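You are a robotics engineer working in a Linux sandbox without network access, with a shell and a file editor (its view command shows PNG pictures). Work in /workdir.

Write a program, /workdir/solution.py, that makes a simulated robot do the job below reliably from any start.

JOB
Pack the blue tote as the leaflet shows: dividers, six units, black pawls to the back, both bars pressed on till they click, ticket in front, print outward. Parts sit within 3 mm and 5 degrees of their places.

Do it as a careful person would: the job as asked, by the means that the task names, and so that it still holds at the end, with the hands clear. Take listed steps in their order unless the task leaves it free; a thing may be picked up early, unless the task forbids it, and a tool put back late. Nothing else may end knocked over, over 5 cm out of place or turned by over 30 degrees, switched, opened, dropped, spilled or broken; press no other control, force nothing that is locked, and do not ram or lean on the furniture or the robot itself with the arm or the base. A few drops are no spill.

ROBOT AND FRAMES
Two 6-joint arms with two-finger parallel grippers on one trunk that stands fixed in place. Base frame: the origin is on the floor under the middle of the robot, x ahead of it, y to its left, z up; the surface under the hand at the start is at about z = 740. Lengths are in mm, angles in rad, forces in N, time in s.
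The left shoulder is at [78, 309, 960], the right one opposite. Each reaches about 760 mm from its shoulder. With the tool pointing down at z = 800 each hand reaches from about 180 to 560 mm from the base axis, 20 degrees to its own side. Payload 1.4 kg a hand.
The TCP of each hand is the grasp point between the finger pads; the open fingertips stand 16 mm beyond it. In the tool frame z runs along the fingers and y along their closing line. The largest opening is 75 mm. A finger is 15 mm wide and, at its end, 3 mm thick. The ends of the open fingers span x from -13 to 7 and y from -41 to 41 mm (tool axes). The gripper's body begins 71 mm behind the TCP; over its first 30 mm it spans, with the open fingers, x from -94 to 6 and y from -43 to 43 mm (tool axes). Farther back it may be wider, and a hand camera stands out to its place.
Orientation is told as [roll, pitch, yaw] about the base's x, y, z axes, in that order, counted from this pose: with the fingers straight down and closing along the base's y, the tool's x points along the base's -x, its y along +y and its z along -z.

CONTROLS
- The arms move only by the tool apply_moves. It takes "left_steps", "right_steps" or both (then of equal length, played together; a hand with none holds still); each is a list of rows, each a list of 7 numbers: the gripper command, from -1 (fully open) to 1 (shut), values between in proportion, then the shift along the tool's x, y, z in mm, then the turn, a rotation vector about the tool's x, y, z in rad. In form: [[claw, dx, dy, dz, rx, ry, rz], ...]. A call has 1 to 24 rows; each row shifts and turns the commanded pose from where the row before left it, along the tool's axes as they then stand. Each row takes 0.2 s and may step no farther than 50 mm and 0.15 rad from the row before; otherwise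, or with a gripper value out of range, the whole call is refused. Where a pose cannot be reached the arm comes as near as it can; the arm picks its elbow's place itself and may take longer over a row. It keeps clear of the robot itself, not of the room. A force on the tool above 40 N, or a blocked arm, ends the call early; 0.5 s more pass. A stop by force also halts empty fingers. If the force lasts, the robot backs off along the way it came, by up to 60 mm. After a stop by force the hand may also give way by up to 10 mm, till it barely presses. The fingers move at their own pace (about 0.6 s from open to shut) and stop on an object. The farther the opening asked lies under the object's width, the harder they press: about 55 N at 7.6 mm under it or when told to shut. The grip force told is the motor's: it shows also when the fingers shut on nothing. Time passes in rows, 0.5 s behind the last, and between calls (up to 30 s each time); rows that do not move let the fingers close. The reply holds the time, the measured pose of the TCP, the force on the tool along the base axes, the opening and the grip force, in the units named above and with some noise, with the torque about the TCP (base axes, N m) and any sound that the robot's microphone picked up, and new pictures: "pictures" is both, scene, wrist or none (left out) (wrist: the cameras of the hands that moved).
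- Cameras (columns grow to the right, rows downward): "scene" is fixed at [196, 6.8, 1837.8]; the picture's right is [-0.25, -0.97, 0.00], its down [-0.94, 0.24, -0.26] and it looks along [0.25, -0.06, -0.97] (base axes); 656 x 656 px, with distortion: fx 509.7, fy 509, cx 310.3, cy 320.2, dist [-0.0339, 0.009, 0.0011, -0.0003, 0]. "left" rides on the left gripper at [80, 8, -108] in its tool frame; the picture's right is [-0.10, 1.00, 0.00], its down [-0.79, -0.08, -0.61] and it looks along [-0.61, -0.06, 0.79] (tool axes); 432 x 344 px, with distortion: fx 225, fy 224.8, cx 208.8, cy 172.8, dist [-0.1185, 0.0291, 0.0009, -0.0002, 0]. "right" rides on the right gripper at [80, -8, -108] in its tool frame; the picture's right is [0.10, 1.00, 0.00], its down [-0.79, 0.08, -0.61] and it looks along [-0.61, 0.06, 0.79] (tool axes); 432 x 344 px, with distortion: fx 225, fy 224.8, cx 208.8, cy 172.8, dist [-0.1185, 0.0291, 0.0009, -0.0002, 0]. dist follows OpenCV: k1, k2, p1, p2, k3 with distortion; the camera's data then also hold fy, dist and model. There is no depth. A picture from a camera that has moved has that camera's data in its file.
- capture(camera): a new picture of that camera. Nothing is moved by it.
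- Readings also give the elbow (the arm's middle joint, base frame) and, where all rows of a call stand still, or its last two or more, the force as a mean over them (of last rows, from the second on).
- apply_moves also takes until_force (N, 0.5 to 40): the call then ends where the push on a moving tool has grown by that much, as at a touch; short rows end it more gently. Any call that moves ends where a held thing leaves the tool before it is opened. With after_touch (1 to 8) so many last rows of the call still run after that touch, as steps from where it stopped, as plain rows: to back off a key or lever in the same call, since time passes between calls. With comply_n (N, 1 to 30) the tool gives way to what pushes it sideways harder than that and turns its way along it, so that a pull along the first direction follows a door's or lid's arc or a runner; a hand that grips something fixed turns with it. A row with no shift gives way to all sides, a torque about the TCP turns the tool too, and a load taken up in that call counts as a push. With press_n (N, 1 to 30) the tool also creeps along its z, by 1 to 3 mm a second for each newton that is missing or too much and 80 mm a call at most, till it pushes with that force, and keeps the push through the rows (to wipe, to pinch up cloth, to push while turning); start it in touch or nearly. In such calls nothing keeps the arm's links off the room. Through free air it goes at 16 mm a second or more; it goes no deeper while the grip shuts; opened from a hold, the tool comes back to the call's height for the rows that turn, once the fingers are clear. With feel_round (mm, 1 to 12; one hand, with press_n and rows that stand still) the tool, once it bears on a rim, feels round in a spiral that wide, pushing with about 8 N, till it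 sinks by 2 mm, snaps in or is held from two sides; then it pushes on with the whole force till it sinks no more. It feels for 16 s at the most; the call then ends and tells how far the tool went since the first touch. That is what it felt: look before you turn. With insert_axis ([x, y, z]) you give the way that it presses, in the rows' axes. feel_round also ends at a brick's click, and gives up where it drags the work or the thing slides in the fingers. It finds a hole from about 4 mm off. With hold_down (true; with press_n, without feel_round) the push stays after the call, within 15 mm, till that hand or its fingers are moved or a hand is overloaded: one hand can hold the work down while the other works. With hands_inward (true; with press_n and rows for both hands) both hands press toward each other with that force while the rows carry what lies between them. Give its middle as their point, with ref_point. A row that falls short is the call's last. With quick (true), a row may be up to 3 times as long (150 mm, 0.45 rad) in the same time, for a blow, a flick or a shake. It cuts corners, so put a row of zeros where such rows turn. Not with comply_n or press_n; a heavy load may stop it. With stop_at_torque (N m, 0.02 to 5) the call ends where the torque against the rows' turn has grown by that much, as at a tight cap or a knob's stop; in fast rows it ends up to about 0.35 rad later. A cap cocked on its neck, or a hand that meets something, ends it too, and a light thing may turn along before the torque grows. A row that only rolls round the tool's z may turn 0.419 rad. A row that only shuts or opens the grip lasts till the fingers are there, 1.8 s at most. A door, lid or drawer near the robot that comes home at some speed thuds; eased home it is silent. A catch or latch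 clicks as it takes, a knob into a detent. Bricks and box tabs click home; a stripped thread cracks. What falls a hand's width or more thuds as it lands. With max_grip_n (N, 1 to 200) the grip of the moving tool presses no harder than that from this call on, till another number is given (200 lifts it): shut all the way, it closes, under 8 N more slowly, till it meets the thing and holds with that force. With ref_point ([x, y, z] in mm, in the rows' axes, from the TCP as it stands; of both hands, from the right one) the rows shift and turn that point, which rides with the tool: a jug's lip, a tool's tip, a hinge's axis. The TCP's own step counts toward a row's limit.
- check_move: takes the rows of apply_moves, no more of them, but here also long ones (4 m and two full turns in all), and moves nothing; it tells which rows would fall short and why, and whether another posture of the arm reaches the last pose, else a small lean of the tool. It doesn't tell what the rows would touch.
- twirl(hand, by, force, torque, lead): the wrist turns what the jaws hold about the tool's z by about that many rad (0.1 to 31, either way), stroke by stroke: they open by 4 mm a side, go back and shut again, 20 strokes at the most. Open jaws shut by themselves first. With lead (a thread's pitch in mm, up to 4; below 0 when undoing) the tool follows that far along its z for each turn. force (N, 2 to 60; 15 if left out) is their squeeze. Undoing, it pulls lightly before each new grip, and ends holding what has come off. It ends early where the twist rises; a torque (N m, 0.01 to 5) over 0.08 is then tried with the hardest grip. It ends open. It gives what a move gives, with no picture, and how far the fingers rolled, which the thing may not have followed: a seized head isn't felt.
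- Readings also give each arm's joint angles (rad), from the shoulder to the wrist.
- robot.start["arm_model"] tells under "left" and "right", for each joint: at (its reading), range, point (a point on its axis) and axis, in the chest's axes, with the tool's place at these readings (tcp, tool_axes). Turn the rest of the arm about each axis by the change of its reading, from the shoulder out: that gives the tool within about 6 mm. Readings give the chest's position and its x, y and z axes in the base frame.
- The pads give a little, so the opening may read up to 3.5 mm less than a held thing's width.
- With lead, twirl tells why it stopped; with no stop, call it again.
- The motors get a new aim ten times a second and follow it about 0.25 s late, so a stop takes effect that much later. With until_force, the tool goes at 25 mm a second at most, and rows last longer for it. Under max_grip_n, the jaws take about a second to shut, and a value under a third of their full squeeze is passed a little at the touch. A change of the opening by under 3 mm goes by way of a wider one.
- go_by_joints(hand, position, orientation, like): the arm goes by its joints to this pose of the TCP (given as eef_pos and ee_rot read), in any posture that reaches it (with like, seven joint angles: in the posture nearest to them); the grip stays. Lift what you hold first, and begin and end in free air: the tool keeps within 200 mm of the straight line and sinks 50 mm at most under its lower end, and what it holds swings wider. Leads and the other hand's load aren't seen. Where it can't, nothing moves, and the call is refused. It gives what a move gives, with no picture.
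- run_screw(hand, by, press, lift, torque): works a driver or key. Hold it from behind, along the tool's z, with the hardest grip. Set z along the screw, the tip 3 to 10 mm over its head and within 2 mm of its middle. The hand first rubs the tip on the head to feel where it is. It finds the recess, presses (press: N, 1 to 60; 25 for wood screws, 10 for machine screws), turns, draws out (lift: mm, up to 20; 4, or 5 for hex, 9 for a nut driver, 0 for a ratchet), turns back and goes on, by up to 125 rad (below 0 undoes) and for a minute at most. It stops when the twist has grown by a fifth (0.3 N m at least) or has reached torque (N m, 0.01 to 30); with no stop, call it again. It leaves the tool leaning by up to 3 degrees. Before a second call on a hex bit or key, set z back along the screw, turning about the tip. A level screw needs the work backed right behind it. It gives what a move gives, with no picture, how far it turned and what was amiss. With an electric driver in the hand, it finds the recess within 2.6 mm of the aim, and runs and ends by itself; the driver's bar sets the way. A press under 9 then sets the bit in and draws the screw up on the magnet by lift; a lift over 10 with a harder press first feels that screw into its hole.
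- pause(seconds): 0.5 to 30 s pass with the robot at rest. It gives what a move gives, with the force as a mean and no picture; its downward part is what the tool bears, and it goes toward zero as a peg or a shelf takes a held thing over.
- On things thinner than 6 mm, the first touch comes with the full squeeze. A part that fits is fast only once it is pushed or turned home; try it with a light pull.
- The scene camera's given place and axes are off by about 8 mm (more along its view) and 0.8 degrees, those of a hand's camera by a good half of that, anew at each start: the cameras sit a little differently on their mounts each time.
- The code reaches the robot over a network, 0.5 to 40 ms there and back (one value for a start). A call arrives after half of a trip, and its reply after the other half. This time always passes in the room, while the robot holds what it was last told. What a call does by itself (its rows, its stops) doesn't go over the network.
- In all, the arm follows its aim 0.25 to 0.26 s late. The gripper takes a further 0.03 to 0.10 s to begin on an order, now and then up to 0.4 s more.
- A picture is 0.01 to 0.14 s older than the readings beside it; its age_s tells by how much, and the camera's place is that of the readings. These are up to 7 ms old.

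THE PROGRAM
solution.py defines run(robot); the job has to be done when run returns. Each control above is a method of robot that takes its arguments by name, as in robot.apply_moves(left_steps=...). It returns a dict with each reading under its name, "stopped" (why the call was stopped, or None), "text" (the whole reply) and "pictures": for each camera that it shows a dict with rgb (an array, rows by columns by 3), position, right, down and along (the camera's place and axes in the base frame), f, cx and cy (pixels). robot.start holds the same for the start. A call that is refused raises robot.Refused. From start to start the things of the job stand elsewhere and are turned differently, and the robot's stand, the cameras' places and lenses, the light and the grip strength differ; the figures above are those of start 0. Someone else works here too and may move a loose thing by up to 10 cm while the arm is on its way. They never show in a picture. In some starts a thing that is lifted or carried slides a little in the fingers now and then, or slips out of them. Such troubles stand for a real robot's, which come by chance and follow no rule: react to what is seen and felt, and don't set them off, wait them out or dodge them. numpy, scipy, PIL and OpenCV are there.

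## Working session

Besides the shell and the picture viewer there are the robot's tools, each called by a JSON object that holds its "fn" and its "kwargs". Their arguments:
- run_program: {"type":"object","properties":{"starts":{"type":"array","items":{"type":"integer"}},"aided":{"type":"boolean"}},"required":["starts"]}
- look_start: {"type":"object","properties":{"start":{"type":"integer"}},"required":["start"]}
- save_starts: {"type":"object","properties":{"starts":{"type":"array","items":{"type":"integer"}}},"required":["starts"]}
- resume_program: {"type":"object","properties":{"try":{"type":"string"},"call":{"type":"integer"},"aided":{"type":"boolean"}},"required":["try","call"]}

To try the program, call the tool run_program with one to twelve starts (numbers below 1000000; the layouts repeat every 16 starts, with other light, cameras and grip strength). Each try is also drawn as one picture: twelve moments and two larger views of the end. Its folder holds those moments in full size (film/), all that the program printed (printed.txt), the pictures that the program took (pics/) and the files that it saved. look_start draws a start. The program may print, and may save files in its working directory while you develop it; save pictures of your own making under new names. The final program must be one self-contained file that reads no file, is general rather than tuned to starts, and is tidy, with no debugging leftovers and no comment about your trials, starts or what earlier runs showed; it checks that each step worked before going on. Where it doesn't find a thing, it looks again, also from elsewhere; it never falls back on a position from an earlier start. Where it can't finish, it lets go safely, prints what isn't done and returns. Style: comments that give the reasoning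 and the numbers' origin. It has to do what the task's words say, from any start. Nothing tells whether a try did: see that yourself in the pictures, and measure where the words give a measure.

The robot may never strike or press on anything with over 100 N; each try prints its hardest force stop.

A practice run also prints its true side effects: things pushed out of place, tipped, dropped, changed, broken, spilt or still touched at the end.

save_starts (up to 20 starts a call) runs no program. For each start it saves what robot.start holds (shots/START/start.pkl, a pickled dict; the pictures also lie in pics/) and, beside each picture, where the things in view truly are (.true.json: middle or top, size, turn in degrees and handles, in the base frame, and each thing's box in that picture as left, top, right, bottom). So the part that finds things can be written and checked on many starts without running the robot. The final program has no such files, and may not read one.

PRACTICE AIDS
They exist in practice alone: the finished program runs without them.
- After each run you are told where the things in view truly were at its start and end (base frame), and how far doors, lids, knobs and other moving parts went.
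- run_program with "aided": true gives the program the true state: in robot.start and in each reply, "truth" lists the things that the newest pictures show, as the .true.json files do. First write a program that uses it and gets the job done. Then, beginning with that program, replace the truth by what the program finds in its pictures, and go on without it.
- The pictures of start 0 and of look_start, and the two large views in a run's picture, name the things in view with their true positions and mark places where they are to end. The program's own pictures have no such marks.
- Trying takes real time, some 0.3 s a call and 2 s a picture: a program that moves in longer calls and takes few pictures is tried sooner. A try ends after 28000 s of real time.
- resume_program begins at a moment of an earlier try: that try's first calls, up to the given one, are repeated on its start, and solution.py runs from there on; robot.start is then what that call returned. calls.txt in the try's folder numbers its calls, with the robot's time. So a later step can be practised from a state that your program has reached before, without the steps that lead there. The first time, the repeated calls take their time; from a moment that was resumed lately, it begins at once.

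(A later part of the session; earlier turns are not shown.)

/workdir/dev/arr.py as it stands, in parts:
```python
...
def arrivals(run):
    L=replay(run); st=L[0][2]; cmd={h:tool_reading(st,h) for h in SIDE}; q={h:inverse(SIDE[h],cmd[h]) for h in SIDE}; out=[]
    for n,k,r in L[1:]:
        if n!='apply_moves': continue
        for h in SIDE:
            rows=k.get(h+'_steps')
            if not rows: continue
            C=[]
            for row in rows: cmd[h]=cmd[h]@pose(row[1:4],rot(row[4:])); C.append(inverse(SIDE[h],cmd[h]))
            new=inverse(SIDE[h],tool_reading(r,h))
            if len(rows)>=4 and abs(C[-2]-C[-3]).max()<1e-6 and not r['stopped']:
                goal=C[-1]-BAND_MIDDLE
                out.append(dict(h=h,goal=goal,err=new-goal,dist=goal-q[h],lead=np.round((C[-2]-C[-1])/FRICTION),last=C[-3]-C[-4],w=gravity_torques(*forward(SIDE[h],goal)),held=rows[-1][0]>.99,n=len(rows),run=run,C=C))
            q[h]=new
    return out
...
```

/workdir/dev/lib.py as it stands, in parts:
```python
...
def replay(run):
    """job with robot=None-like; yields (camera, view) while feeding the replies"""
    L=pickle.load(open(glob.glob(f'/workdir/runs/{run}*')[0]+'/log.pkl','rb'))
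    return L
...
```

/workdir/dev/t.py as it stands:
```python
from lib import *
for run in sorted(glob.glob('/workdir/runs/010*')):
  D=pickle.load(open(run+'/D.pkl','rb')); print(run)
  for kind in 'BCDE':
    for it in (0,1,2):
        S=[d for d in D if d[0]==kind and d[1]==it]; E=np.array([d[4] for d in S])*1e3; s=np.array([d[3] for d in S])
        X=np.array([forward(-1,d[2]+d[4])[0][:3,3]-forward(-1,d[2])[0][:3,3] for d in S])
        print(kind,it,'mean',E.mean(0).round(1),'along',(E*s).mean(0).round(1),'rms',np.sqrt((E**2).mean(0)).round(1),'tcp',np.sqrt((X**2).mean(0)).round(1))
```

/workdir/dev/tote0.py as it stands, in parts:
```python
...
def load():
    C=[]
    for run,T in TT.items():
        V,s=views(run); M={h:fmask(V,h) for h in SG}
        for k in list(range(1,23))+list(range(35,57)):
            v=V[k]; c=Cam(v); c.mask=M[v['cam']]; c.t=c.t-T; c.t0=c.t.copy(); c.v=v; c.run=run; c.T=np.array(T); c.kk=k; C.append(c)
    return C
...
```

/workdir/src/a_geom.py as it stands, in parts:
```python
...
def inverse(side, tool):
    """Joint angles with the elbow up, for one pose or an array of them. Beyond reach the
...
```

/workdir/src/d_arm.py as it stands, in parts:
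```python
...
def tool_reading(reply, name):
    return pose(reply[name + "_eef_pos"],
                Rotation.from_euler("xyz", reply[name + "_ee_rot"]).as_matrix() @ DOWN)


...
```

```bash
cd /workdir/dev; python t.py; tail -3 ../runs/010_start7/log.txt
```

```text
/workdir/runs/010_start3
B 0 mean [ 0.2 -3.3  9.7 -5.6 -0.9  0.5] along [-0.5 -0.9  7.3  0.3  0.6  0.9] rms [ 1.6  7.3 17.1  8.3  2.9  2.6] tcp [3.3 0.6 4.1]
B 1 mean [ 0.1 -2.   7.7 -2.6  0.4  0.1] along [-0.2 -4.5 -4.9 -0.9 -0.  -0.2] rms [ 1.   6.1 11.8  5.1  1.1  1.5] tcp [2.5 0.5 2.5]
B 2 mean [-0.2 -1.4  2.1 -2.8  0.   1.6] along [-0.3 -1.7 -1.7 -1.2  0.   0.8] rms [1.2 3.8 5.4 5.5 1.7 2.5] tcp [0.8 0.6 1.4]
C 0 mean [  0.9  -4.   13.7 -10.5   0.1   1. ] along [-1.4 -5.2 -2.2 -9.2  1.3  0.5] rms [ 2.   9.1 18.3 15.7  2.4  1.5] tcp [2.4 1.  3.6]
C 1 mean [ 0.2 -2.5 -0.6 -1.3  0.1  0.8] along [-0.7 -2.5  2.4  2.1  0.9  0.6] rms [1.4 6.1 7.9 6.3 2.4 1.6] tcp [0.6 0.8 2.5]
C 2 mean [ 0.  -0.3  1.8 -0.1 -0.1  0.4] along [ 0.   0.2 -1.4  3.4  0.9  0.8] rms [1.  4.  6.  4.3 1.5 1.3] tcp [1.6 0.8 2.9]
D 0 mean [  0.6  -9.   17.1 -11.4   0.5   0.4] along [-0.1  1.8 -2.3  0.6  1.   0.6] rms [ 1.6 10.6 19.8 13.2  2.6  2.2] tcp [2.  0.9 3. ]
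D 1 mean [ 0.2 -1.2 -1.3 -0.3  0.5  1. ] along [ 0.1 -0.9 -1.2  0.6 -0.1 -0.3] rms [0.9 5.8 8.  5.1 1.5 2. ] tcp [1.2 0.5 2.4]
D 2 mean [-0.  -0.1  1.8 -0.1 -0.6 -0.9] along [-0.  -0.3  1.3 -0.1 -0.6 -0.1] rms [1.3 5.9 7.2 4.3 1.8 2.1] tcp [1.3 0.5 1.9]
E 0 mean [ 0.2 -3.3 10.9 -7.4 -0.4  0.1] along [-0.8 -2.8  0.4  0.1  0.4 -0. ] rms [ 1.4  6.9 15.1 10.8  1.6  2. ] tcp [1.5 0.6 2.7]
E 1 mean [ 0.7 -1.9  4.4 -4.3  0.3  0.6] along [-0.2  0.5 -4.4 -0.6  0.6  0.6] rms [1.2 5.1 9.1 6.1 2.4 1.9] tcp [1.2 0.7 2.8]
E 2 mean [ 0.3 -0.6  2.1 -0.9 -0.2  0.1] along [ 0.1 -0.3  2.7  1.1  0.7 -0.4] rms [1.1 3.3 8.9 4.7 1.8 1.8] tcp [1.1 0.7 2. ]
/workdir/runs/010_start7
B 0 mean [-1.4  0.7  2.2  1.5 -0.7  0.3] along [-1.1 -4.2 -1.   2.6 -1.1  1. ] rms [1.8 7.1 8.3 6.1 2.1 2.3] tcp [1.3 0.9 3.4]
B 1 mean [-0.5 -3.5  5.3 -2.4  0.1 -0.5] along [-0.4 -0.5 -1.5  1.   0.2 -0.4] rms [ 1.4  7.2 10.8  6.   1.3  1.9] tcp [1.1 0.9 2.1]
B 2 mean [-0.4 -2.2  1.7  0.   0.4  0.8] along [-0.3 -0.7 -3.6  0.1 -0.7  0.3] rms [ 1.   7.9 10.8  7.2  1.4  2.7] tcp [0.9 0.5 1.7]
C 0 mean [-1.4 -3.8  4.1 -0.9  0.2  1.2] along [-1.6 -8.1 -2.9 -5.5  0.8 -0.4] rms [ 2.7 10.  11.8  8.6  1.8  3.1] tcp [1.5 1.4 2.6]
C 1 mean [-0.2 -2.6  5.3 -2.1 -0.2  0.4] along [-0.4 -6.1 -1.1 -0.8  0.8  0.1] rms [1.3 7.5 8.3 4.9 1.6 1.5] tcp [1.1 0.7 3. ]
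C 2 mean [-0.4 -1.2  2.8 -1.2 -0.3 -0.3] along [-0.1 -0.2  5.8  5.7  0.5  0.2] rms [ 1.4  5.  12.5  8.2  1.7  2. ] tcp [1.1 0.7 2.1]
D 0 mean [-1.  -3.2  5.9 -0.4  0.9  1.2] along [ 0.2 -0.7  1.3 -0.   1.4  1. ] rms [ 1.8  6.7 10.3  5.2  3.   3.2] tcp [1.8 1.2 3. ]
D 1 mean [-0.4 -1.3  0.7 -1.2  0.2  0.6] along [-0.1  2.5 -3.3 -1.  -0.4 -0.4] rms [1.3 6.  7.  6.  1.9 2.7] tcp [1.  0.8 3.1]
D 2 mean [-0.7  1.6  4.7 -1.8 -0.1 -0. ] along [ 0.5  1.4  0.9  1.7  0.7 -0.1] rms [2.1 4.3 6.8 3.9 1.8 2.3] tcp [1.1 1.  2.9]
E 0 mean [-1.8 -2.3  8.5 -2.1  0.9  1. ] along [-2.3 -3.6 -2.6 -1.7  0.5  0. ] rms [ 3.   5.7 12.9  6.5  2.1  3.3] tcp [1.5 1.6 2.6]
E 1 mean [-0.2 -2.  -0.2 -0.8  0.4  0.7] along [ 0.6 -1.3 -0.9 -0.2  0.4  1. ] rms [1.9 3.6 9.5 6.2 1.6 2.1] tcp [1.  0.8 2.8]
E 2 mean [ 0.1  0.8  1.6 -0.4  0.3  0.2] along [0.3 1.4 1.1 0.6 0.4 0.2] rms [ 1.3  4.8 11.3  7.8  1.7  1.9] tcp [1.3 0.5 2.7]
[149 398s] real 395.6710422039032 cpu 1.94492959
```

```bash
cd /workdir/dev; cat > t.py <<'E'
from lib import *
run='/workdir/runs/010_start3'; D=pickle.load(open(run+'/D.pkl','rb')); L=replay('010_start3')
R=[r for n,k,r in L[1:] if n=='apply_moves']
d=np.array([inverse(-1,tool_reading(r,'right'))-np.delete(r['right_joint angles'],2) for r in R]); print('ik-read',d.mean(0)*1e3,d.std(0)*1e3)
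for run in ('010_start3','010_start7'):
  D=pickle.load(open(f'/workdir/runs/{run}/D.pkl','rb'))
  for i,d in enumerate(D):
    if d[0]=='B' and d[1]==0 and (run[-1]=='3' or i>90): print(d[2][1:4],d[3][1:4],(d[4][1:4]*1e3).round(),'->',D[i+1][3][1:4],(D[i+1][4][1:4]*1e3).round(),'->',D[i+2][3][1:4],(D[i+2][4][1:4]*1e3).round(), '  D',(D[i+6][4][1:4]*1e3).round())
E
python t.py
```

```text
ik-read [-0.02  0.    0.02 -0.09 -0.11  0.06] [0.62 1.11 1.82 1.52 0.93 0.96]
[0.6  1.16 1.21] [ 1 -1  1] [-3. -3. -0.] -> [1. 1. 0.] [-2.  2. -1.] -> [ 1. -1.  1.] [-2.  1. -1.]   D [ 2.  8. -4.]
[0.6  1.27 1.09] [-1  1 -1] [ 2. -3. -1.] -> [-1.  1.  0.] [ 2. -1.  0.] -> [-1.  1. -0.] [ 3. -2.  1.]   D [-11.  17.  -6.]
[0.61 1.15 1.21] [ 1 -1 -1] [-1. -8. -4.] -> [1. 1. 1.] [ 0.  5. -0.] -> [-0. -1.  0.] [ 2. -0.  3.]   D [-6. 12. -6.]
[0.6  1.28 1.09] [-1  1 -1] [  7. -10.   3.] -> [-1.  1. -1.] [ 4.  8. -2.] -> [-1. -1.  1.] [ 3. -8.  3.]   D [-7.  5. -2.]
[0.8  0.82 1.23] [ 1 -1  1] [-7. -5. -4.] -> [1. 1. 1.] [-1.  4.  4.] -> [ 1. -1. -1.] [-3. -1. -9.]   D [-5. 24. -9.]
[0.79 0.96 1.11] [-1  1 -1] [  2.  18. -12.] -> [-1. -1.  1.] [ 6.  0. -1.] -> [-1. -0.  0.] [-2.  7. -6.]   D [-8. -3. -5.]
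[0.8  0.82 1.23] [-1  1 -1] [ 4. 22. -8.] -> [-1. -1.  1.] [ 4.  8. -6.] -> [-1. -1.  1.] [-3.  8. -9.]   D [ -4.  26. -12.]
[0.8  0.96 1.1 ] [ 1 -1  1] [-14.  14. -11.] -> [ 1. -1.  1.] [-9.  6. -5.] -> [ 1. -1.  1.] [ 3. -2.  2.]   D [-18.  18. -19.]
[0.43 1.47 0.71] [-1 -1  1] [ -3.  16. -16.] -> [ 1. -1.  1.] [-2.  0.  1.] -> [ 1. -0. -0.] [-2.  2. -0.]   D [-14.  24. -21.]
[0.45 1.56 0.6 ] [-1  1 -1] [ -1.  16. -14.] -> [ 0. -1.  1.] [ -2.  12. -14.] -> [ 1. -1.  1.] [ -2.  11. -11.]   D [ -8.  18. -17.]
[0.44 1.46 0.71] [-1  1  1] [-14.  34.  -2.] -> [ 1. -1.  1.] [-13.  31.  -1.] -> [ 1. -1.  0.] [-9.  3.  0.]   D [-12.  22. -13.]
[0.45 1.57 0.59] [-1  1  1] [-11.  25.   2.] -> [ 1. -1. -1.] [-11.  19.  -7.] -> [ 1. -1.  1.] [-5.  5. -7.]   D [-18.  35. -22.]
[0.43 1.47 0.71] [-1 -1  1] [1. 7. 2.] -> [-1. -1. -1.] [-2. -0.  1.] -> [ 1.  0. -1.] [-1.  1. -6.]   D [-8. 10.  3.]
[0.45 1.56 0.6 ] [-1 -1 -1] [-2.  7. -9.] -> [ 1. -1.  1.] [-2.  8. -4.] -> [ 1. -1.  1.] [-0. -1.  3.]   D [-12.   5.   5.]
[0.44 1.46 0.71] [-1 -1  1] [-0.  8.  2.] -> [ 0. -1. -1.] [-1. -1. -1.] -> [0. 0. 1.] [-1. -2.  1.]   D [-1. -0.  4.]
[0.45 1.57 0.59] [-1  1 -1] [-1.  9. -2.] -> [ 1. -1.  1.] [-1.  9. -1.] -> [ 1. -1.  1.] [-1.  5. -1.]   D [-4. 12. -1.]
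```

```bash
cd /workdir; ls; ls src dev runs; wc -l src/*; cat src/a_geom.py
```

```text
dev
pics
runs
shots
solution.py
src
start0
v
dev:
C0.pkl
S0.pkl
S1.pkl
S7.pkl
arr.py
bench.py
cal0.py
cal1.py
cal2.py
cal7.py
crop.py
data.py
e1.py
e2.py
e3.py
e4.py
e5.py
e6.py
e7.py
e8.py
exp_head.py
fing0.py
fit.py
free.pkl
free.py
k0.py
kin.py
kin_body.py
leaf.pkl
leaf.py
leafA.pkl
lib.py
log_head.py
mk.sh
mont.py
ortho.py
ov.py
plan0.py
r1.py
rack0.py
rack1.py
scene0.py
sfm.py
t.py
tote0.py
tote1.py
tote2.py
unit0.py
unit1.py
vis0.py

runs:
002_start2
003_start2
004_start2
005_start1
005_start12
005_start6
006_start2
007_start13
007_start2
007_start5
008_start10
008_start2
009_start12
009_start2
009_start7
010_start3
010_start7

src:
a_geom.py
b_shapes.py
c_vision.py
d_arm.py
e_bench.py
e_parts.py
f_find.py
g_hands.py
  193 src/a_geom.py
  292 src/b_shapes.py
  318 src/c_vision.py
  233 src/d_arm.py
  141 src/e_bench.py
   62 src/e_parts.py
  117 src/f_find.py
   98 src/g_hands.py
 1454 total
import contextlib
import functools
import itertools

import cv2
import numpy as np
from scipy.ndimage import gaussian_filter1d, maximum_filter1d
from scipy.spatial import ConvexHull
from scipy.spatial.transform import Rotation

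# ----------------------------------------------------------------------------
# Poses (4 x 4 matrices, mm) and the arms' kinematics
# ----------------------------------------------------------------------------

DEG = np.pi / 180
DOWN = np.diag([-1.0, 1.0, -1.0])  # the tool's axes at roll = pitch = yaw = 0
UP = np.array([0.0, 0.0, 1.0])
SIDE = {"left": 1, "right": -1}


def rot(vector):
    return cv2.Rodrigues(np.array(vector, float))[0]


def rotvec(matrix):
    return Rotation.from_matrix(matrix).as_rotvec()


def pose(position=(0, 0, 0), axes=None):
    out = np.eye(4)
    out[:3, 3] = position
    if axes is not None:
        out[:3, :3] = axes
    return out


def flat(x, y, z, yaw=0.0):
    return pose((x, y, z), rot((0, 0, yaw)))


def inv(frame):
    return pose(-frame[:3, :3].T @ frame[:3, 3], frame[:3, :3].T)


def place(frame, points):
    return np.asarray(points, float) @ frame[:3, :3].T + frame[:3, 3]


def shifted(frame, shift):
    return pose(frame[:3, 3] + shift, frame[:3, :3])


def yaw_of(frame):
    return np.arctan2(frame[1, 0], frame[0, 0])


def wrap(angle):
    return (angle + np.pi) % (2 * np.pi) - np.pi


def unit_vectors(vectors):
    return vectors / (np.linalg.norm(vectors, axis=-1, keepdims=True) + 1e-12)


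def hand_axes(yaw, lean=0.0):
    """Tool axes with a level closing line; a positive lean points the fingers ahead."""
    return rot((0, 0, yaw)) @ rot((0, -lean, 0)) @ DOWN


# Link sizes: robot.start["arm_model"] turned back to all readings zero.
UPPER_ARM = 264.0
FOREARM = np.hypot(60.0, 245.0)
FOREARM_BEND = np.arctan2(60.0, 245.0)
WRIST_LINK = 74.0
WRIST_IN_TOOL = np.array([-44.0, 0.0, -166.3])  # where the last two axes cross
JOINT_LOW = np.array([-2.58, -1.535, 0.035, -1.535, 0.035, -2.059])
JOINT_HIGH = np.array([3.01, 2.059, 3.054, 1.535, 3.106, 2.059])
# A straight elbow (0.24) spans 516 mm. At 0.52 the span is 511 mm, and the
# command can still lead the joint by its friction.
ELBOW_LOW = 0.52


def shoulder(side):
    return np.array([60.0, 300.0 * side, 960.0])


def forward(side, joints):
    """The tool's pose, and a point on and the direction of each joint's axis."""
    steps = [(0, 0, 0), (20, 0, 0), (0, 0, UPPER_ARM), (-60, 0, 245), (0, 0, WRIST_LINK), (0, 0, 0)]
    local = [(0, 0, -side), (0, 1, 0), (0, 1, 0), (0, 1, 0), (-side, 0, 0), (0, 1, 0)]
    at, axes = shoulder(side), np.eye(3)
    points, directions = np.zeros((6, 3)), np.zeros((6, 3))
    for k in range(6):
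        at = at + axes @ steps[k]
        points[k], directions[k] = at, axes @ local[k]
        axes = axes @ rot(np.multiply(local[k], joints[k]))
    axes = axes @ np.array([[1, 0, 0], [0, 0, -side], [0, side, 0]])
    return pose(at - axes @ WRIST_IN_TOOL, axes), points, directions


def inverse(side, tool):
    """Joint angles with the elbow up, for one pose or an array of them. Beyond reach the
    elbow's angle falls below its range."""
    wrist = tool[..., :3, :3] @ WRIST_IN_TOOL + tool[..., :3, 3] - shoulder(side)
    swing = np.arctan2(wrist[..., 1], wrist[..., 0])
    out = np.stack([np.cos(swing), np.sin(swing), 0 * swing], -1)
    x, z = tool[..., :3, 0], tool[..., :3, 2]
    aside = np.arcsin(np.clip(z[..., 1] * out[..., 0] - z[..., 0] * out[..., 1], -1, 1))
    pitch = np.arctan2((z * out).sum(-1), z[..., 2]) % (2 * np.pi)
    ahead = (wrist * out).sum(-1) - 20 - WRIST_LINK * np.sin(pitch)
    above = wrist[..., 2] - WRIST_LINK * np.cos(pitch)
    cosine = (ahead**2 + above**2 - UPPER_ARM**2 - FOREARM**2) / (2 * UPPER_ARM * FOREARM)
    bend = np.arccos(np.clip(cosine, -1, 1))
    lift = np.arctan2(ahead, above) - np.arctan2(
        FOREARM * np.sin(bend), UPPER_ARM + FOREARM * np.cos(bend))
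    elbow = bend + FOREARM_BEND
    level = np.cos(pitch)[..., None] * out - np.sin(pitch)[..., None] * UP
    roll = np.arctan2((np.cross(level, x) * z).sum(-1), (level * x).sum(-1))
    return np.stack([-side * swing, lift, elbow - np.maximum(cosine - 1, 0), pitch - lift - elbow,
                     np.pi / 2 + side * aside, -side * roll], -1)


def joint_margin(joints):
    """How far the joints stay inside the range used here (rad; below 0: outside).

    0.04 rad at each end is left for the command's lead over the friction.
    """
    inside = np.minimum(joints - JOINT_LOW, JOINT_HIGH - joints).min(-1) - 0.04
    return np.minimum(inside, joints[..., 2] - ELBOW_LOW)


def gravity_torques(tool, points, directions):
    """Torque of the arm's own weight at each joint (N m), from rough link masses."""
    centres = [(points[1] + points[2]) / 2, (points[2] + points[3]) / 2, points[4],
               place(tool, (-35, 0, -100))]
    torques = np.zeros(6)
    for centre, mass, last in zip(centres, (1.4, 1.0, 0.8, 0.7), (2, 3, 4, 6)):
        lever = centre - points[:last]
        torques[:last] += 9.81e-3 * mass * (
            lever[:, 0] * directions[:last, 1] - lever[:, 1] * directions[:last, 0])
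    return torques


# ----------------------------------------------------------------------------
# One Kalman filter for everything that is not known exactly
# ----------------------------------------------------------------------------


class Belief:
    """Mean and covariance of all unknowns: the arms' errors and the things' poses.

    Frames report their pose together with a 6 x n matrix that tells how they
    move (shift at the origin, then turn) when the unknowns change.
    """

    def __init__(self):
        self.mean = np.zeros(0)
        self.cov = np.zeros((0, 0))

    def add(self, sigmas):
        block = slice(len(self.mean), len(self.mean) + len(sigmas))
        self.mean = np.r_[self.mean, np.zeros(len(sigmas))]
        self.cov = np.pad(self.cov, (0, len(sigmas)))
        self.reset(block, sigmas)
        return block

    def reset(self, block, sigmas):
        self.fade(block, np.zeros(len(sigmas)), sigmas)

    def fade(self, block, keep, sigmas):
        """Keep only a share of what is known of a block; the rest goes back to its prior."""
        self.mean[block] *= keep
        self.cov[block] *= keep[:, None]
        self.cov[:, block] *= keep
        self.loosen(block, np.sqrt(1 - keep**2) * sigmas)

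    def loosen(self, block, sigmas):
        self.cov[block, block] += np.diag(np.square(sigmas))

    def tie(self, block, index, gains):
        """Let a block follow another unknown, besides its own spread."""
        self.cov[block] += np.outer(gains, self.cov[index])
        self.cov[:, block] += np.outer(self.cov[:, index], gains)

    def frame(self, parent, motion, nominal, block):
        """A frame that lies at nominal in its parent, but for the errors in block."""
        error = self.mean[block]
        frame = parent @ pose(nominal[:3, 3] + error[:3], rot(error[3:]) @ nominal[:3, :3])
        motion = np.zeros((6, len(self.mean))) if motion is None else motion.copy()
        axes = parent[:3, :3]
        motion[:3, block] = np.c_[axes, np.cross(frame[:3, 3], axes.T).T]
        motion[3:, block] = np.c_[np.zeros((3, 3)), axes]
        return frame, motion
```

```bash
cd /workdir; cat src/b_shapes.py
```

```text
# ----------------------------------------------------------------------------
# Shapes: convex solids for what hides what, and edges to find in pictures
# ----------------------------------------------------------------------------

# Typical colours (RGB) in the cameras' pictures; only their hue and rough brightness count.
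COLOURS = {"blue": (50, 90, 190), "grey": (120, 120, 124), "plate": (100, 100, 103),
           "white": (215, 205, 215), "yellow": (235, 200, 70), "black": (45, 45, 45),
           "green": (70, 130, 70), "wood": (180, 130, 100), "other": (150, 145, 145)}
MATERIAL = {name: k for k, name in enumerate(COLOURS)}
RGB = np.array(list(COLOURS.values()), float)


class Shape:
    """A rigid shape in its own frame."""

    def __init__(self):
        self.solids, self.materials, self.corners = [], [], []
        self.points, self.tangents = np.zeros((0, 3)), np.zeros((0, 3))
        self.weights, self.edge_ids = np.zeros(0), np.zeros(0, int)

    def hull(self, corners, material):
        corners = np.array(corners, float)
        planes = np.unique(ConvexHull(corners).equations.round(4) + 0.0, axis=0)
        self.solids.append(planes[np.argsort(-planes[:, 2])])  # the top face comes first
        self.materials.append(MATERIAL[material])
        self.corners.append(corners)
        self.planes = np.concatenate(self.solids).astype(np.float32)
        self.firsts = np.cumsum([0] + [len(solid) for solid in self.solids[:-1]])
        self.low = np.concatenate(self.corners).min(0)
        self.high = np.concatenate(self.corners).max(0)

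    def box(self, xs, ys, zs, material):
        self.hull(list(itertools.product(xs, ys, zs)), material)

    def prism(self, outline, zs, material):
        self.hull([(x, y, z) for x, y in outline for z in zs], material)

    def cylinder(self, x, y, radius, zs, material):
        self.prism(ring(x, y, radius, 12), zs, material)

    def add_edge(self, points, tangents, weight):
        """Samples on one edge err together, so a long edge counts as about three samples."""
        share = weight * min(1.0, 3 / len(points))
        self.edge_ids = np.r_[self.edge_ids, np.full(len(points), self.edge_ids.max(initial=-1) + 1)]
        self.points = np.r_[self.points, points]
        self.tangents = np.r_[self.tangents, unit_vectors(tangents)]
        self.weights = np.r_[self.weights, np.full(len(points), share)]

    def line(self, start, end, weight=1.0, spacing=6.0):
        span = np.subtract(end, start, dtype=float)
        count = max(1, round(np.linalg.norm(span) / spacing))
        along = (np.arange(count)[:, None] + 0.5) / count
        self.add_edge(start + along * span, np.tile(span, (count, 1)), weight)

    def curve(self, points, weight=1.0):
        points = np.array(points, float)
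        self.add_edge((points[1:] + points[:-1]) / 2, np.diff(points, axis=0), weight)

    def circle(self, x, y, z, radius, weight=1.0, count=16):
        points = np.c_[ring(x, y, radius, count), np.full(count, z)]
        self.add_edge(points, np.roll(points, -1, 0) - np.roll(points, 1, 0), 2 * weight)

    def trace(self, origin, rays):
        """Where each ray first enters the shape (in ray lengths), the material there,
        and whether that is a top face."""
        depth = np.full(len(rays), np.inf)
        material, top = np.zeros(len(rays), int), np.zeros(len(rays), bool)
        slabs = (np.array([self.low, self.high]) - origin)[:, None] / (rays + 1e-9)
        near = np.nonzero(np.maximum(slabs.min(0).max(1), 0) < slabs.max(0).min(1))[0]
        if len(near):
            slope = rays[near].astype(np.float32) @ self.planes[:, :3].T
            slope[slope == 0] = 1e-9
            reach = -(self.planes[:, :3] @ origin.astype(np.float32) + self.planes[:, 3]) / slope
            enter = np.maximum.reduceat(np.where(slope < 0, reach, -np.inf), self.firsts, 1)
            leave = np.minimum.reduceat(np.where(slope > 0, reach, np.inf), self.firsts, 1)
            enter[(enter >= leave) | (enter < 0)] = np.inf
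            first, rows = enter.argmin(1), np.arange(len(near))
            depth[near] = enter[rows, first]
            material[near] = np.array(self.materials)[first]
            top[near] = reach[rows, self.firsts[first]] == enter[rows, first]
        return depth, material, top

    def outline(self):
        """Points on the solids' edges, some 6 mm apart."""
        points = []
        for corners in self.corners:
            pairs = {pair for face in ConvexHull(corners).simplices
                     for pair in itertools.combinations(sorted(face), 2)}
            for a, b in corners[list(pairs)]:
                points.append(np.linspace(a, b, int(np.linalg.norm(b - a) / 6) + 2))
        points = np.concatenate(points)
        return points[np.unique(np.round(points / 3), axis=0, return_index=True)[1]]

    def distance(self, points):
        """A lower bound of each point's distance from the shape (below 0: inside)."""
        heights = points @ self.planes[:, :3].T + self.planes[:, 3]
        return np.maximum.reduceat(heights, self.firsts, 1).min(1)


def ring(x, y, radius, count):
    angles = np.arange(count) * 2 * np.pi / count
    return np.c_[x + radius * np.cos(angles), y + radius * np.sin(angles)]


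def finger_shape(sign, carriage):
    """A finger in the tool's frame, at opening 0: a blade that thickens toward its root.

    The corners were triangulated from the hand cameras' pictures at several openings.
    The finger on the camera's side has its carriage in front.
    """
    shape, mirror = Shape(), np.array([1, sign, 1])
    tip, bend = (6, 2.9, 16.5), (6.3, 7.5, -10.9)
    knee, top = ((5.5, 24, -48.5), (3.1, 25.7, -68)) if carriage else ((6.4, 24.9, -53.1), (6.4, 25, -61.2))
    heel, flank, root = (-7, -0.3, 14), (-29.4, 1, -10.9), (-75, 3.6, -62)
    shape.hull(mirror * [tip, (6, 0, 16.5), heel, (-7, 2.4, 14), bend, (6.3, 0, -10.9), flank,
                         (-29.4, 6.5, -10.9)], "black")
    shape.hull(mirror * [bend, (6.3, 0, -10.9), flank, knee, top, (top[0], 2, top[2]), root,
                         (-75, *top[1:]), (-75, 2, top[2])], "black")
    for start, end in ((tip, bend), (bend, knee), (knee, top), (heel, root), (top, (-30, *top[1:]))):
        trim = 0.1 * np.subtract(end, start)
        shape.line(mirror * (start + trim), mirror * (end - trim), spacing=3)
    if carriage:
        shape.box((1, 5), (-35 * sign, 20 * sign), (-70, -61.6), "black")
        shape.line((5, -35 * sign, -70), (5, -35 * sign, -66), spacing=2)
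    return shape


def palm_shape(side):
    """The gripper's body (sizes from the task), the wrist, and the camera on its stalk."""
    shape = Shape()
    shape.box((-94, 1), (-43, 43), (-101, -70.5), "black")
    shape.line((1, -32 * side, -70.5), (1, -5 * side, -70.5), spacing=3)
    shape.cylinder(-44, 0, 33, (-200, -101), "black")
    shape.box((-20, 80), (8 * side - 9, 8 * side + 9), (-132, -116), "black")
    shape.hull(place(pose((80, 8 * side, -108), rot((0, -0.657, 0))),
                     list(itertools.product((-14, 14), (-14, 14), (-26, -1)))), "black")
    return shape


TABLE_Z = 740.0  # given in the task

# The tote, measured on close-up pictures. Its frame lies in the middle of its
# underside, x toward the back (the leaflet), y to the left.
TOTE_X, TOTE_Y, TOTE_RIM = 106.0, 134.4, 64.0
WALL, FLOOR = 2.5, 4.0
SLOT_Y, SLOT_TOP = 44.5, 58.0
SOCKET_X, SOCKET_Y = 114.0, 89.0


def tote_shape():
    shape = Shape()
    shape.box((-TOTE_X, TOTE_X), (-TOTE_Y, TOTE_Y), (0, FLOOR), "blue")
    in_x, in_y = TOTE_X - WALL, TOTE_Y - WALL
    for s in (1, -1):
        shape.box((s * in_x, s * TOTE_X), (-TOTE_Y, TOTE_Y), (0, TOTE_RIM), "blue")
        shape.box((-TOTE_X, TOTE_X), (s * in_y, s * TOTE_Y), (0, TOTE_RIM), "blue")
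        shape.line((s * TOTE_X, -128, TOTE_RIM), (s * TOTE_X, 128, TOTE_RIM), 1.5, 8)
        shape.line((s * in_x, -126, TOTE_RIM), (s * in_x, 126, TOTE_RIM), 0.5, 8)
        shape.line((-98, s * in_y, TOTE_RIM), (98, s * in_y, TOTE_RIM), 0.5, 8)
        shape.box((-70, 70), (s * TOTE_Y, s * 144.6), (59, TOTE_RIM), "blue")  # the handle
        shape.line((-66, s * 144.6, TOTE_RIM), (66, s * 144.6, TOTE_RIM), 0.7, 8)
        shape.box((-112, -TOTE_X), (s * 32, s * 41), (14, 58), "blue")  # the pocket's side
        shape.box((-5, 5), (s * 126.5, s * in_y), (FLOOR, SLOT_TOP), "blue")  # ribs
        for t in (1, -1):
            shape.box((s * 98, s * in_x), (t * 39.5, t * 49.5), (FLOOR, SLOT_TOP), "blue")
            shape.line((t * 74, s * TOTE_Y, TOTE_RIM), (t * 102, s * TOTE_Y, TOTE_RIM), 0.7, 7)
            shape.line((t * 70, s * 137, TOTE_RIM), (t * 70, s * 143, TOTE_RIM), 0.4, 3)
            shape.line((s * 105.7, t * 134.1, 10), (s * 105.7, t * 134.1, 58), 0.3, 8)
            shape.cylinder(s * SOCKET_X, t * SOCKET_Y, 8.2, (48, TOTE_RIM), "blue")
            shape.circle(s * SOCKET_X, t * SOCKET_Y, TOTE_RIM, 8.2)
            shape.circle(s * SOCKET_X, t * SOCKET_Y, TOTE_RIM, 4.1, 0.7, 12)
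    shape.box((-112, -TOTE_X), (-41, 41), (14, 19), "blue")
    return shape


# A unit's frame lies under its tube, x toward the side of the pawl.
UNIT_TOP, UNIT_BODY, TUBE_RADIUS = 54.0, 28.5, 12.6
PAWL = (28.3, -18.8)


def unit_shape():
    shape, radius = Shape(), 32.3
    angles = np.linspace(-np.pi / 2, np.pi / 2, 13)
    arc = radius * np.c_[np.cos(angles), np.sin(angles)]
    front = np.array([(-38.2, radius), (-43.7, 18), (-45.2, 0), (-44.7, -20), (-49.3, -radius)])
    shape.prism(np.r_[arc, front[:4], [(-44.7, -radius)]], (13.5, UNIT_BODY), "white")
    shape.prism([front[3], front[4], (-40, -radius)], (13.5, UNIT_BODY), "white")
    front = np.c_[[np.interp(np.arange(13) / 3, range(5), column) for column in front.T]].T
    for z, weight in ((UNIT_BODY, 1.0), (13.5, 0.5)):
        for outline in (arc[:7], arc[6:], front):
            shape.curve(np.c_[outline, np.full(len(outline), z)], weight)
        for s in (1, -1):
            shape.line((-34, s * radius, z), (-2, s * radius, z), weight, 4)
    for (x, y), top, outer, inner in (((0, 0), UNIT_TOP + 0.5, TUBE_RADIUS, 10.65), (PAWL, 35.9, 13.5, 11.7)):
        shape.cylinder(x, y, outer, (UNIT_BODY, top), "white")
        shape.cylinder(x, y, inner, (top - 1, top + 0.05), "grey")  # the dark hollow
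        shape.circle(x, y, top, outer, 0.5)
        shape.circle(x, y, top, inner)
    shape.cylinder(*PAWL, 8.5, (35, 36.0), "black")
    return shape


# The frames of dividers and ticket lie in the middle of their lower edges, x along them.
LONG, SHORT, DIVIDER_HEIGHT, DIVIDER_THICKNESS = 262.0, 205.0, 50.0, 3.0
TICKET_SIZE, TICKET_THICKNESS = 74.0, 2.0


def divider_shape(length):
    """The long divider has two notches from above, a short one has one from below."""
    shape, end, half, top = Shape(), length / 2, DIVIDER_THICKNESS / 2, DIVIDER_HEIGHT
    notches = [-SLOT_Y, SLOT_Y] if length == LONG else [0.0]
    mouth = top if length == LONG else 0.0
    ends = np.reshape([-end, *(x + d for x in notches for d in (-2, 2)), end], (-1, 2))
    shape.box((-end, end), (-half, half), (top / 2, top - mouth), "grey")
    for xs in ends:
        shape.box(xs, (-half, half), (top / 2, mouth), "grey")
    for y in (half, -half):
        for low, high in ends:
            shape.line((low + 5, y, top), (high - 5, y, top))
            shape.line((low + 5, y, 0), (high - 5, y, 0), 0.3, 9)
        for s in (1, -1):
            shape.line((s * end, y, 14), (s * end, y, top - 2), 1.0, 4)
            for x in notches:
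                shape.line((x + 2 * s, y, top / 2), (x + 2 * s, y, abs(mouth - 7)), 0.4, 4)
    return shape


def ticket_shape():
    """The print, with its green band on top, is on the side of +y."""
    shape, end, half, band = Shape(), TICKET_SIZE / 2, TICKET_THICKNESS / 2, 56.0
    shape.box((-end, end), (-half, half), (0, TICKET_SIZE), "white")
    shape.box((-end, end), (half, half + 0.05), (band, TICKET_SIZE - 0.3), "green")
    shape.line((-34, half, band), (34, half, band), 1.0, 5)
    for y in (half, -half):
        shape.line((-34, y, TICKET_SIZE), (34, y, TICKET_SIZE), 1.0, 5)
        shape.line((-34, y, 0), (34, y, 0), 0.5, 5)
        for s in (1, -1):
            shape.line((s * end, y, 2), (s * end, y, band - 2), 1.0, 5)
            shape.line((s * end, y, band + 2), (s * end, y, TICKET_SIZE - 2), 0.5, 4)
    return shape


# A bar's frame lies in the middle of its underside, x along it.
BAR_END, BAR_WIDTH, BAR_HEIGHT, PIN_LENGTH = 124.0, 18.0, 10.0, 12.0


def bar_shape():
    shape, half, corner = Shape(), BAR_WIDTH / 2, 5.0
    angles = np.linspace(0, np.pi / 2, 4)
    quarter = np.c_[BAR_END - corner + corner * np.cos(angles), half - corner + corner * np.sin(angles)]
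    nose = np.r_[quarter[::-1], quarter * [1, -1]]
    shape.prism(np.r_[nose, -nose], (0, BAR_HEIGHT), "yellow")
    for s in (1, -1):
        shape.cylinder(s * SOCKET_X, 0, 4.0, (-PIN_LENGTH, 0), "yellow")
        for z, weight in ((BAR_HEIGHT, 1.0), (0.0, 0.3)):
            shape.curve(np.c_[s * nose, np.full(len(nose), z)], weight)
            for t in (1, -1):
                shape.line((t * 3, s * half, z), (t * 116, s * half, z), 0.7 * weight, 7)
    return shape


# The rack's frame lies on the table under the middle of its plate, with the tote's axes.
RACK_TOP, CLIP_TOP = 12.0, 27.0
RACK_FROM_TOTE = (-12.0, -272.5)
LONG_ROW, SHORT_ROWS, BAR_ROWS = 4.5, (80.5, 42.5), (-33.5, -73.5)
SHORT_X, TICKET_CLIP = 35.0, (-112.0, 59.5)


def rack_shape():
    shape, x, y = Shape(), 146.0, 98.0
    shape.box((-x, x), (-y, y), (2.5, RACK_TOP), "plate")
    for s in (1, -1):
        for z, weight in ((RACK_TOP, 1.0), (2.5, 0.4)):
            shape.line((s * x, -90, z), (s * x, 90, z), weight, 8)
            shape.line((-138, s * y, z), (138, s * y, z), weight, 10)
    for row, middle in itertools.product((LONG_ROW, *SHORT_ROWS), (-25, 96)):
        for s in (1, -1):
            shape.box((middle - 8, middle + 8), (row + s * 1.8, row + s * 4), (RACK_TOP, CLIP_TOP), "plate")
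    for s in (1, -1):
        shape.box(TICKET_CLIP[0] + s * np.array([1.3, 4]), TICKET_CLIP[1] + np.array([-22.5, 22.5]),
                  (RACK_TOP, CLIP_TOP), "plate")
    return shape


def leaflet_shape():
    """The leaning board with its prop, in the tote's frame; only to keep clear of it."""
    shape = Shape()
    shape.hull([(x, y, z) for x, z in ((147, 0), (281, 268), (300, 0)) for y in (-285, 175)], "other")
    return shape
```

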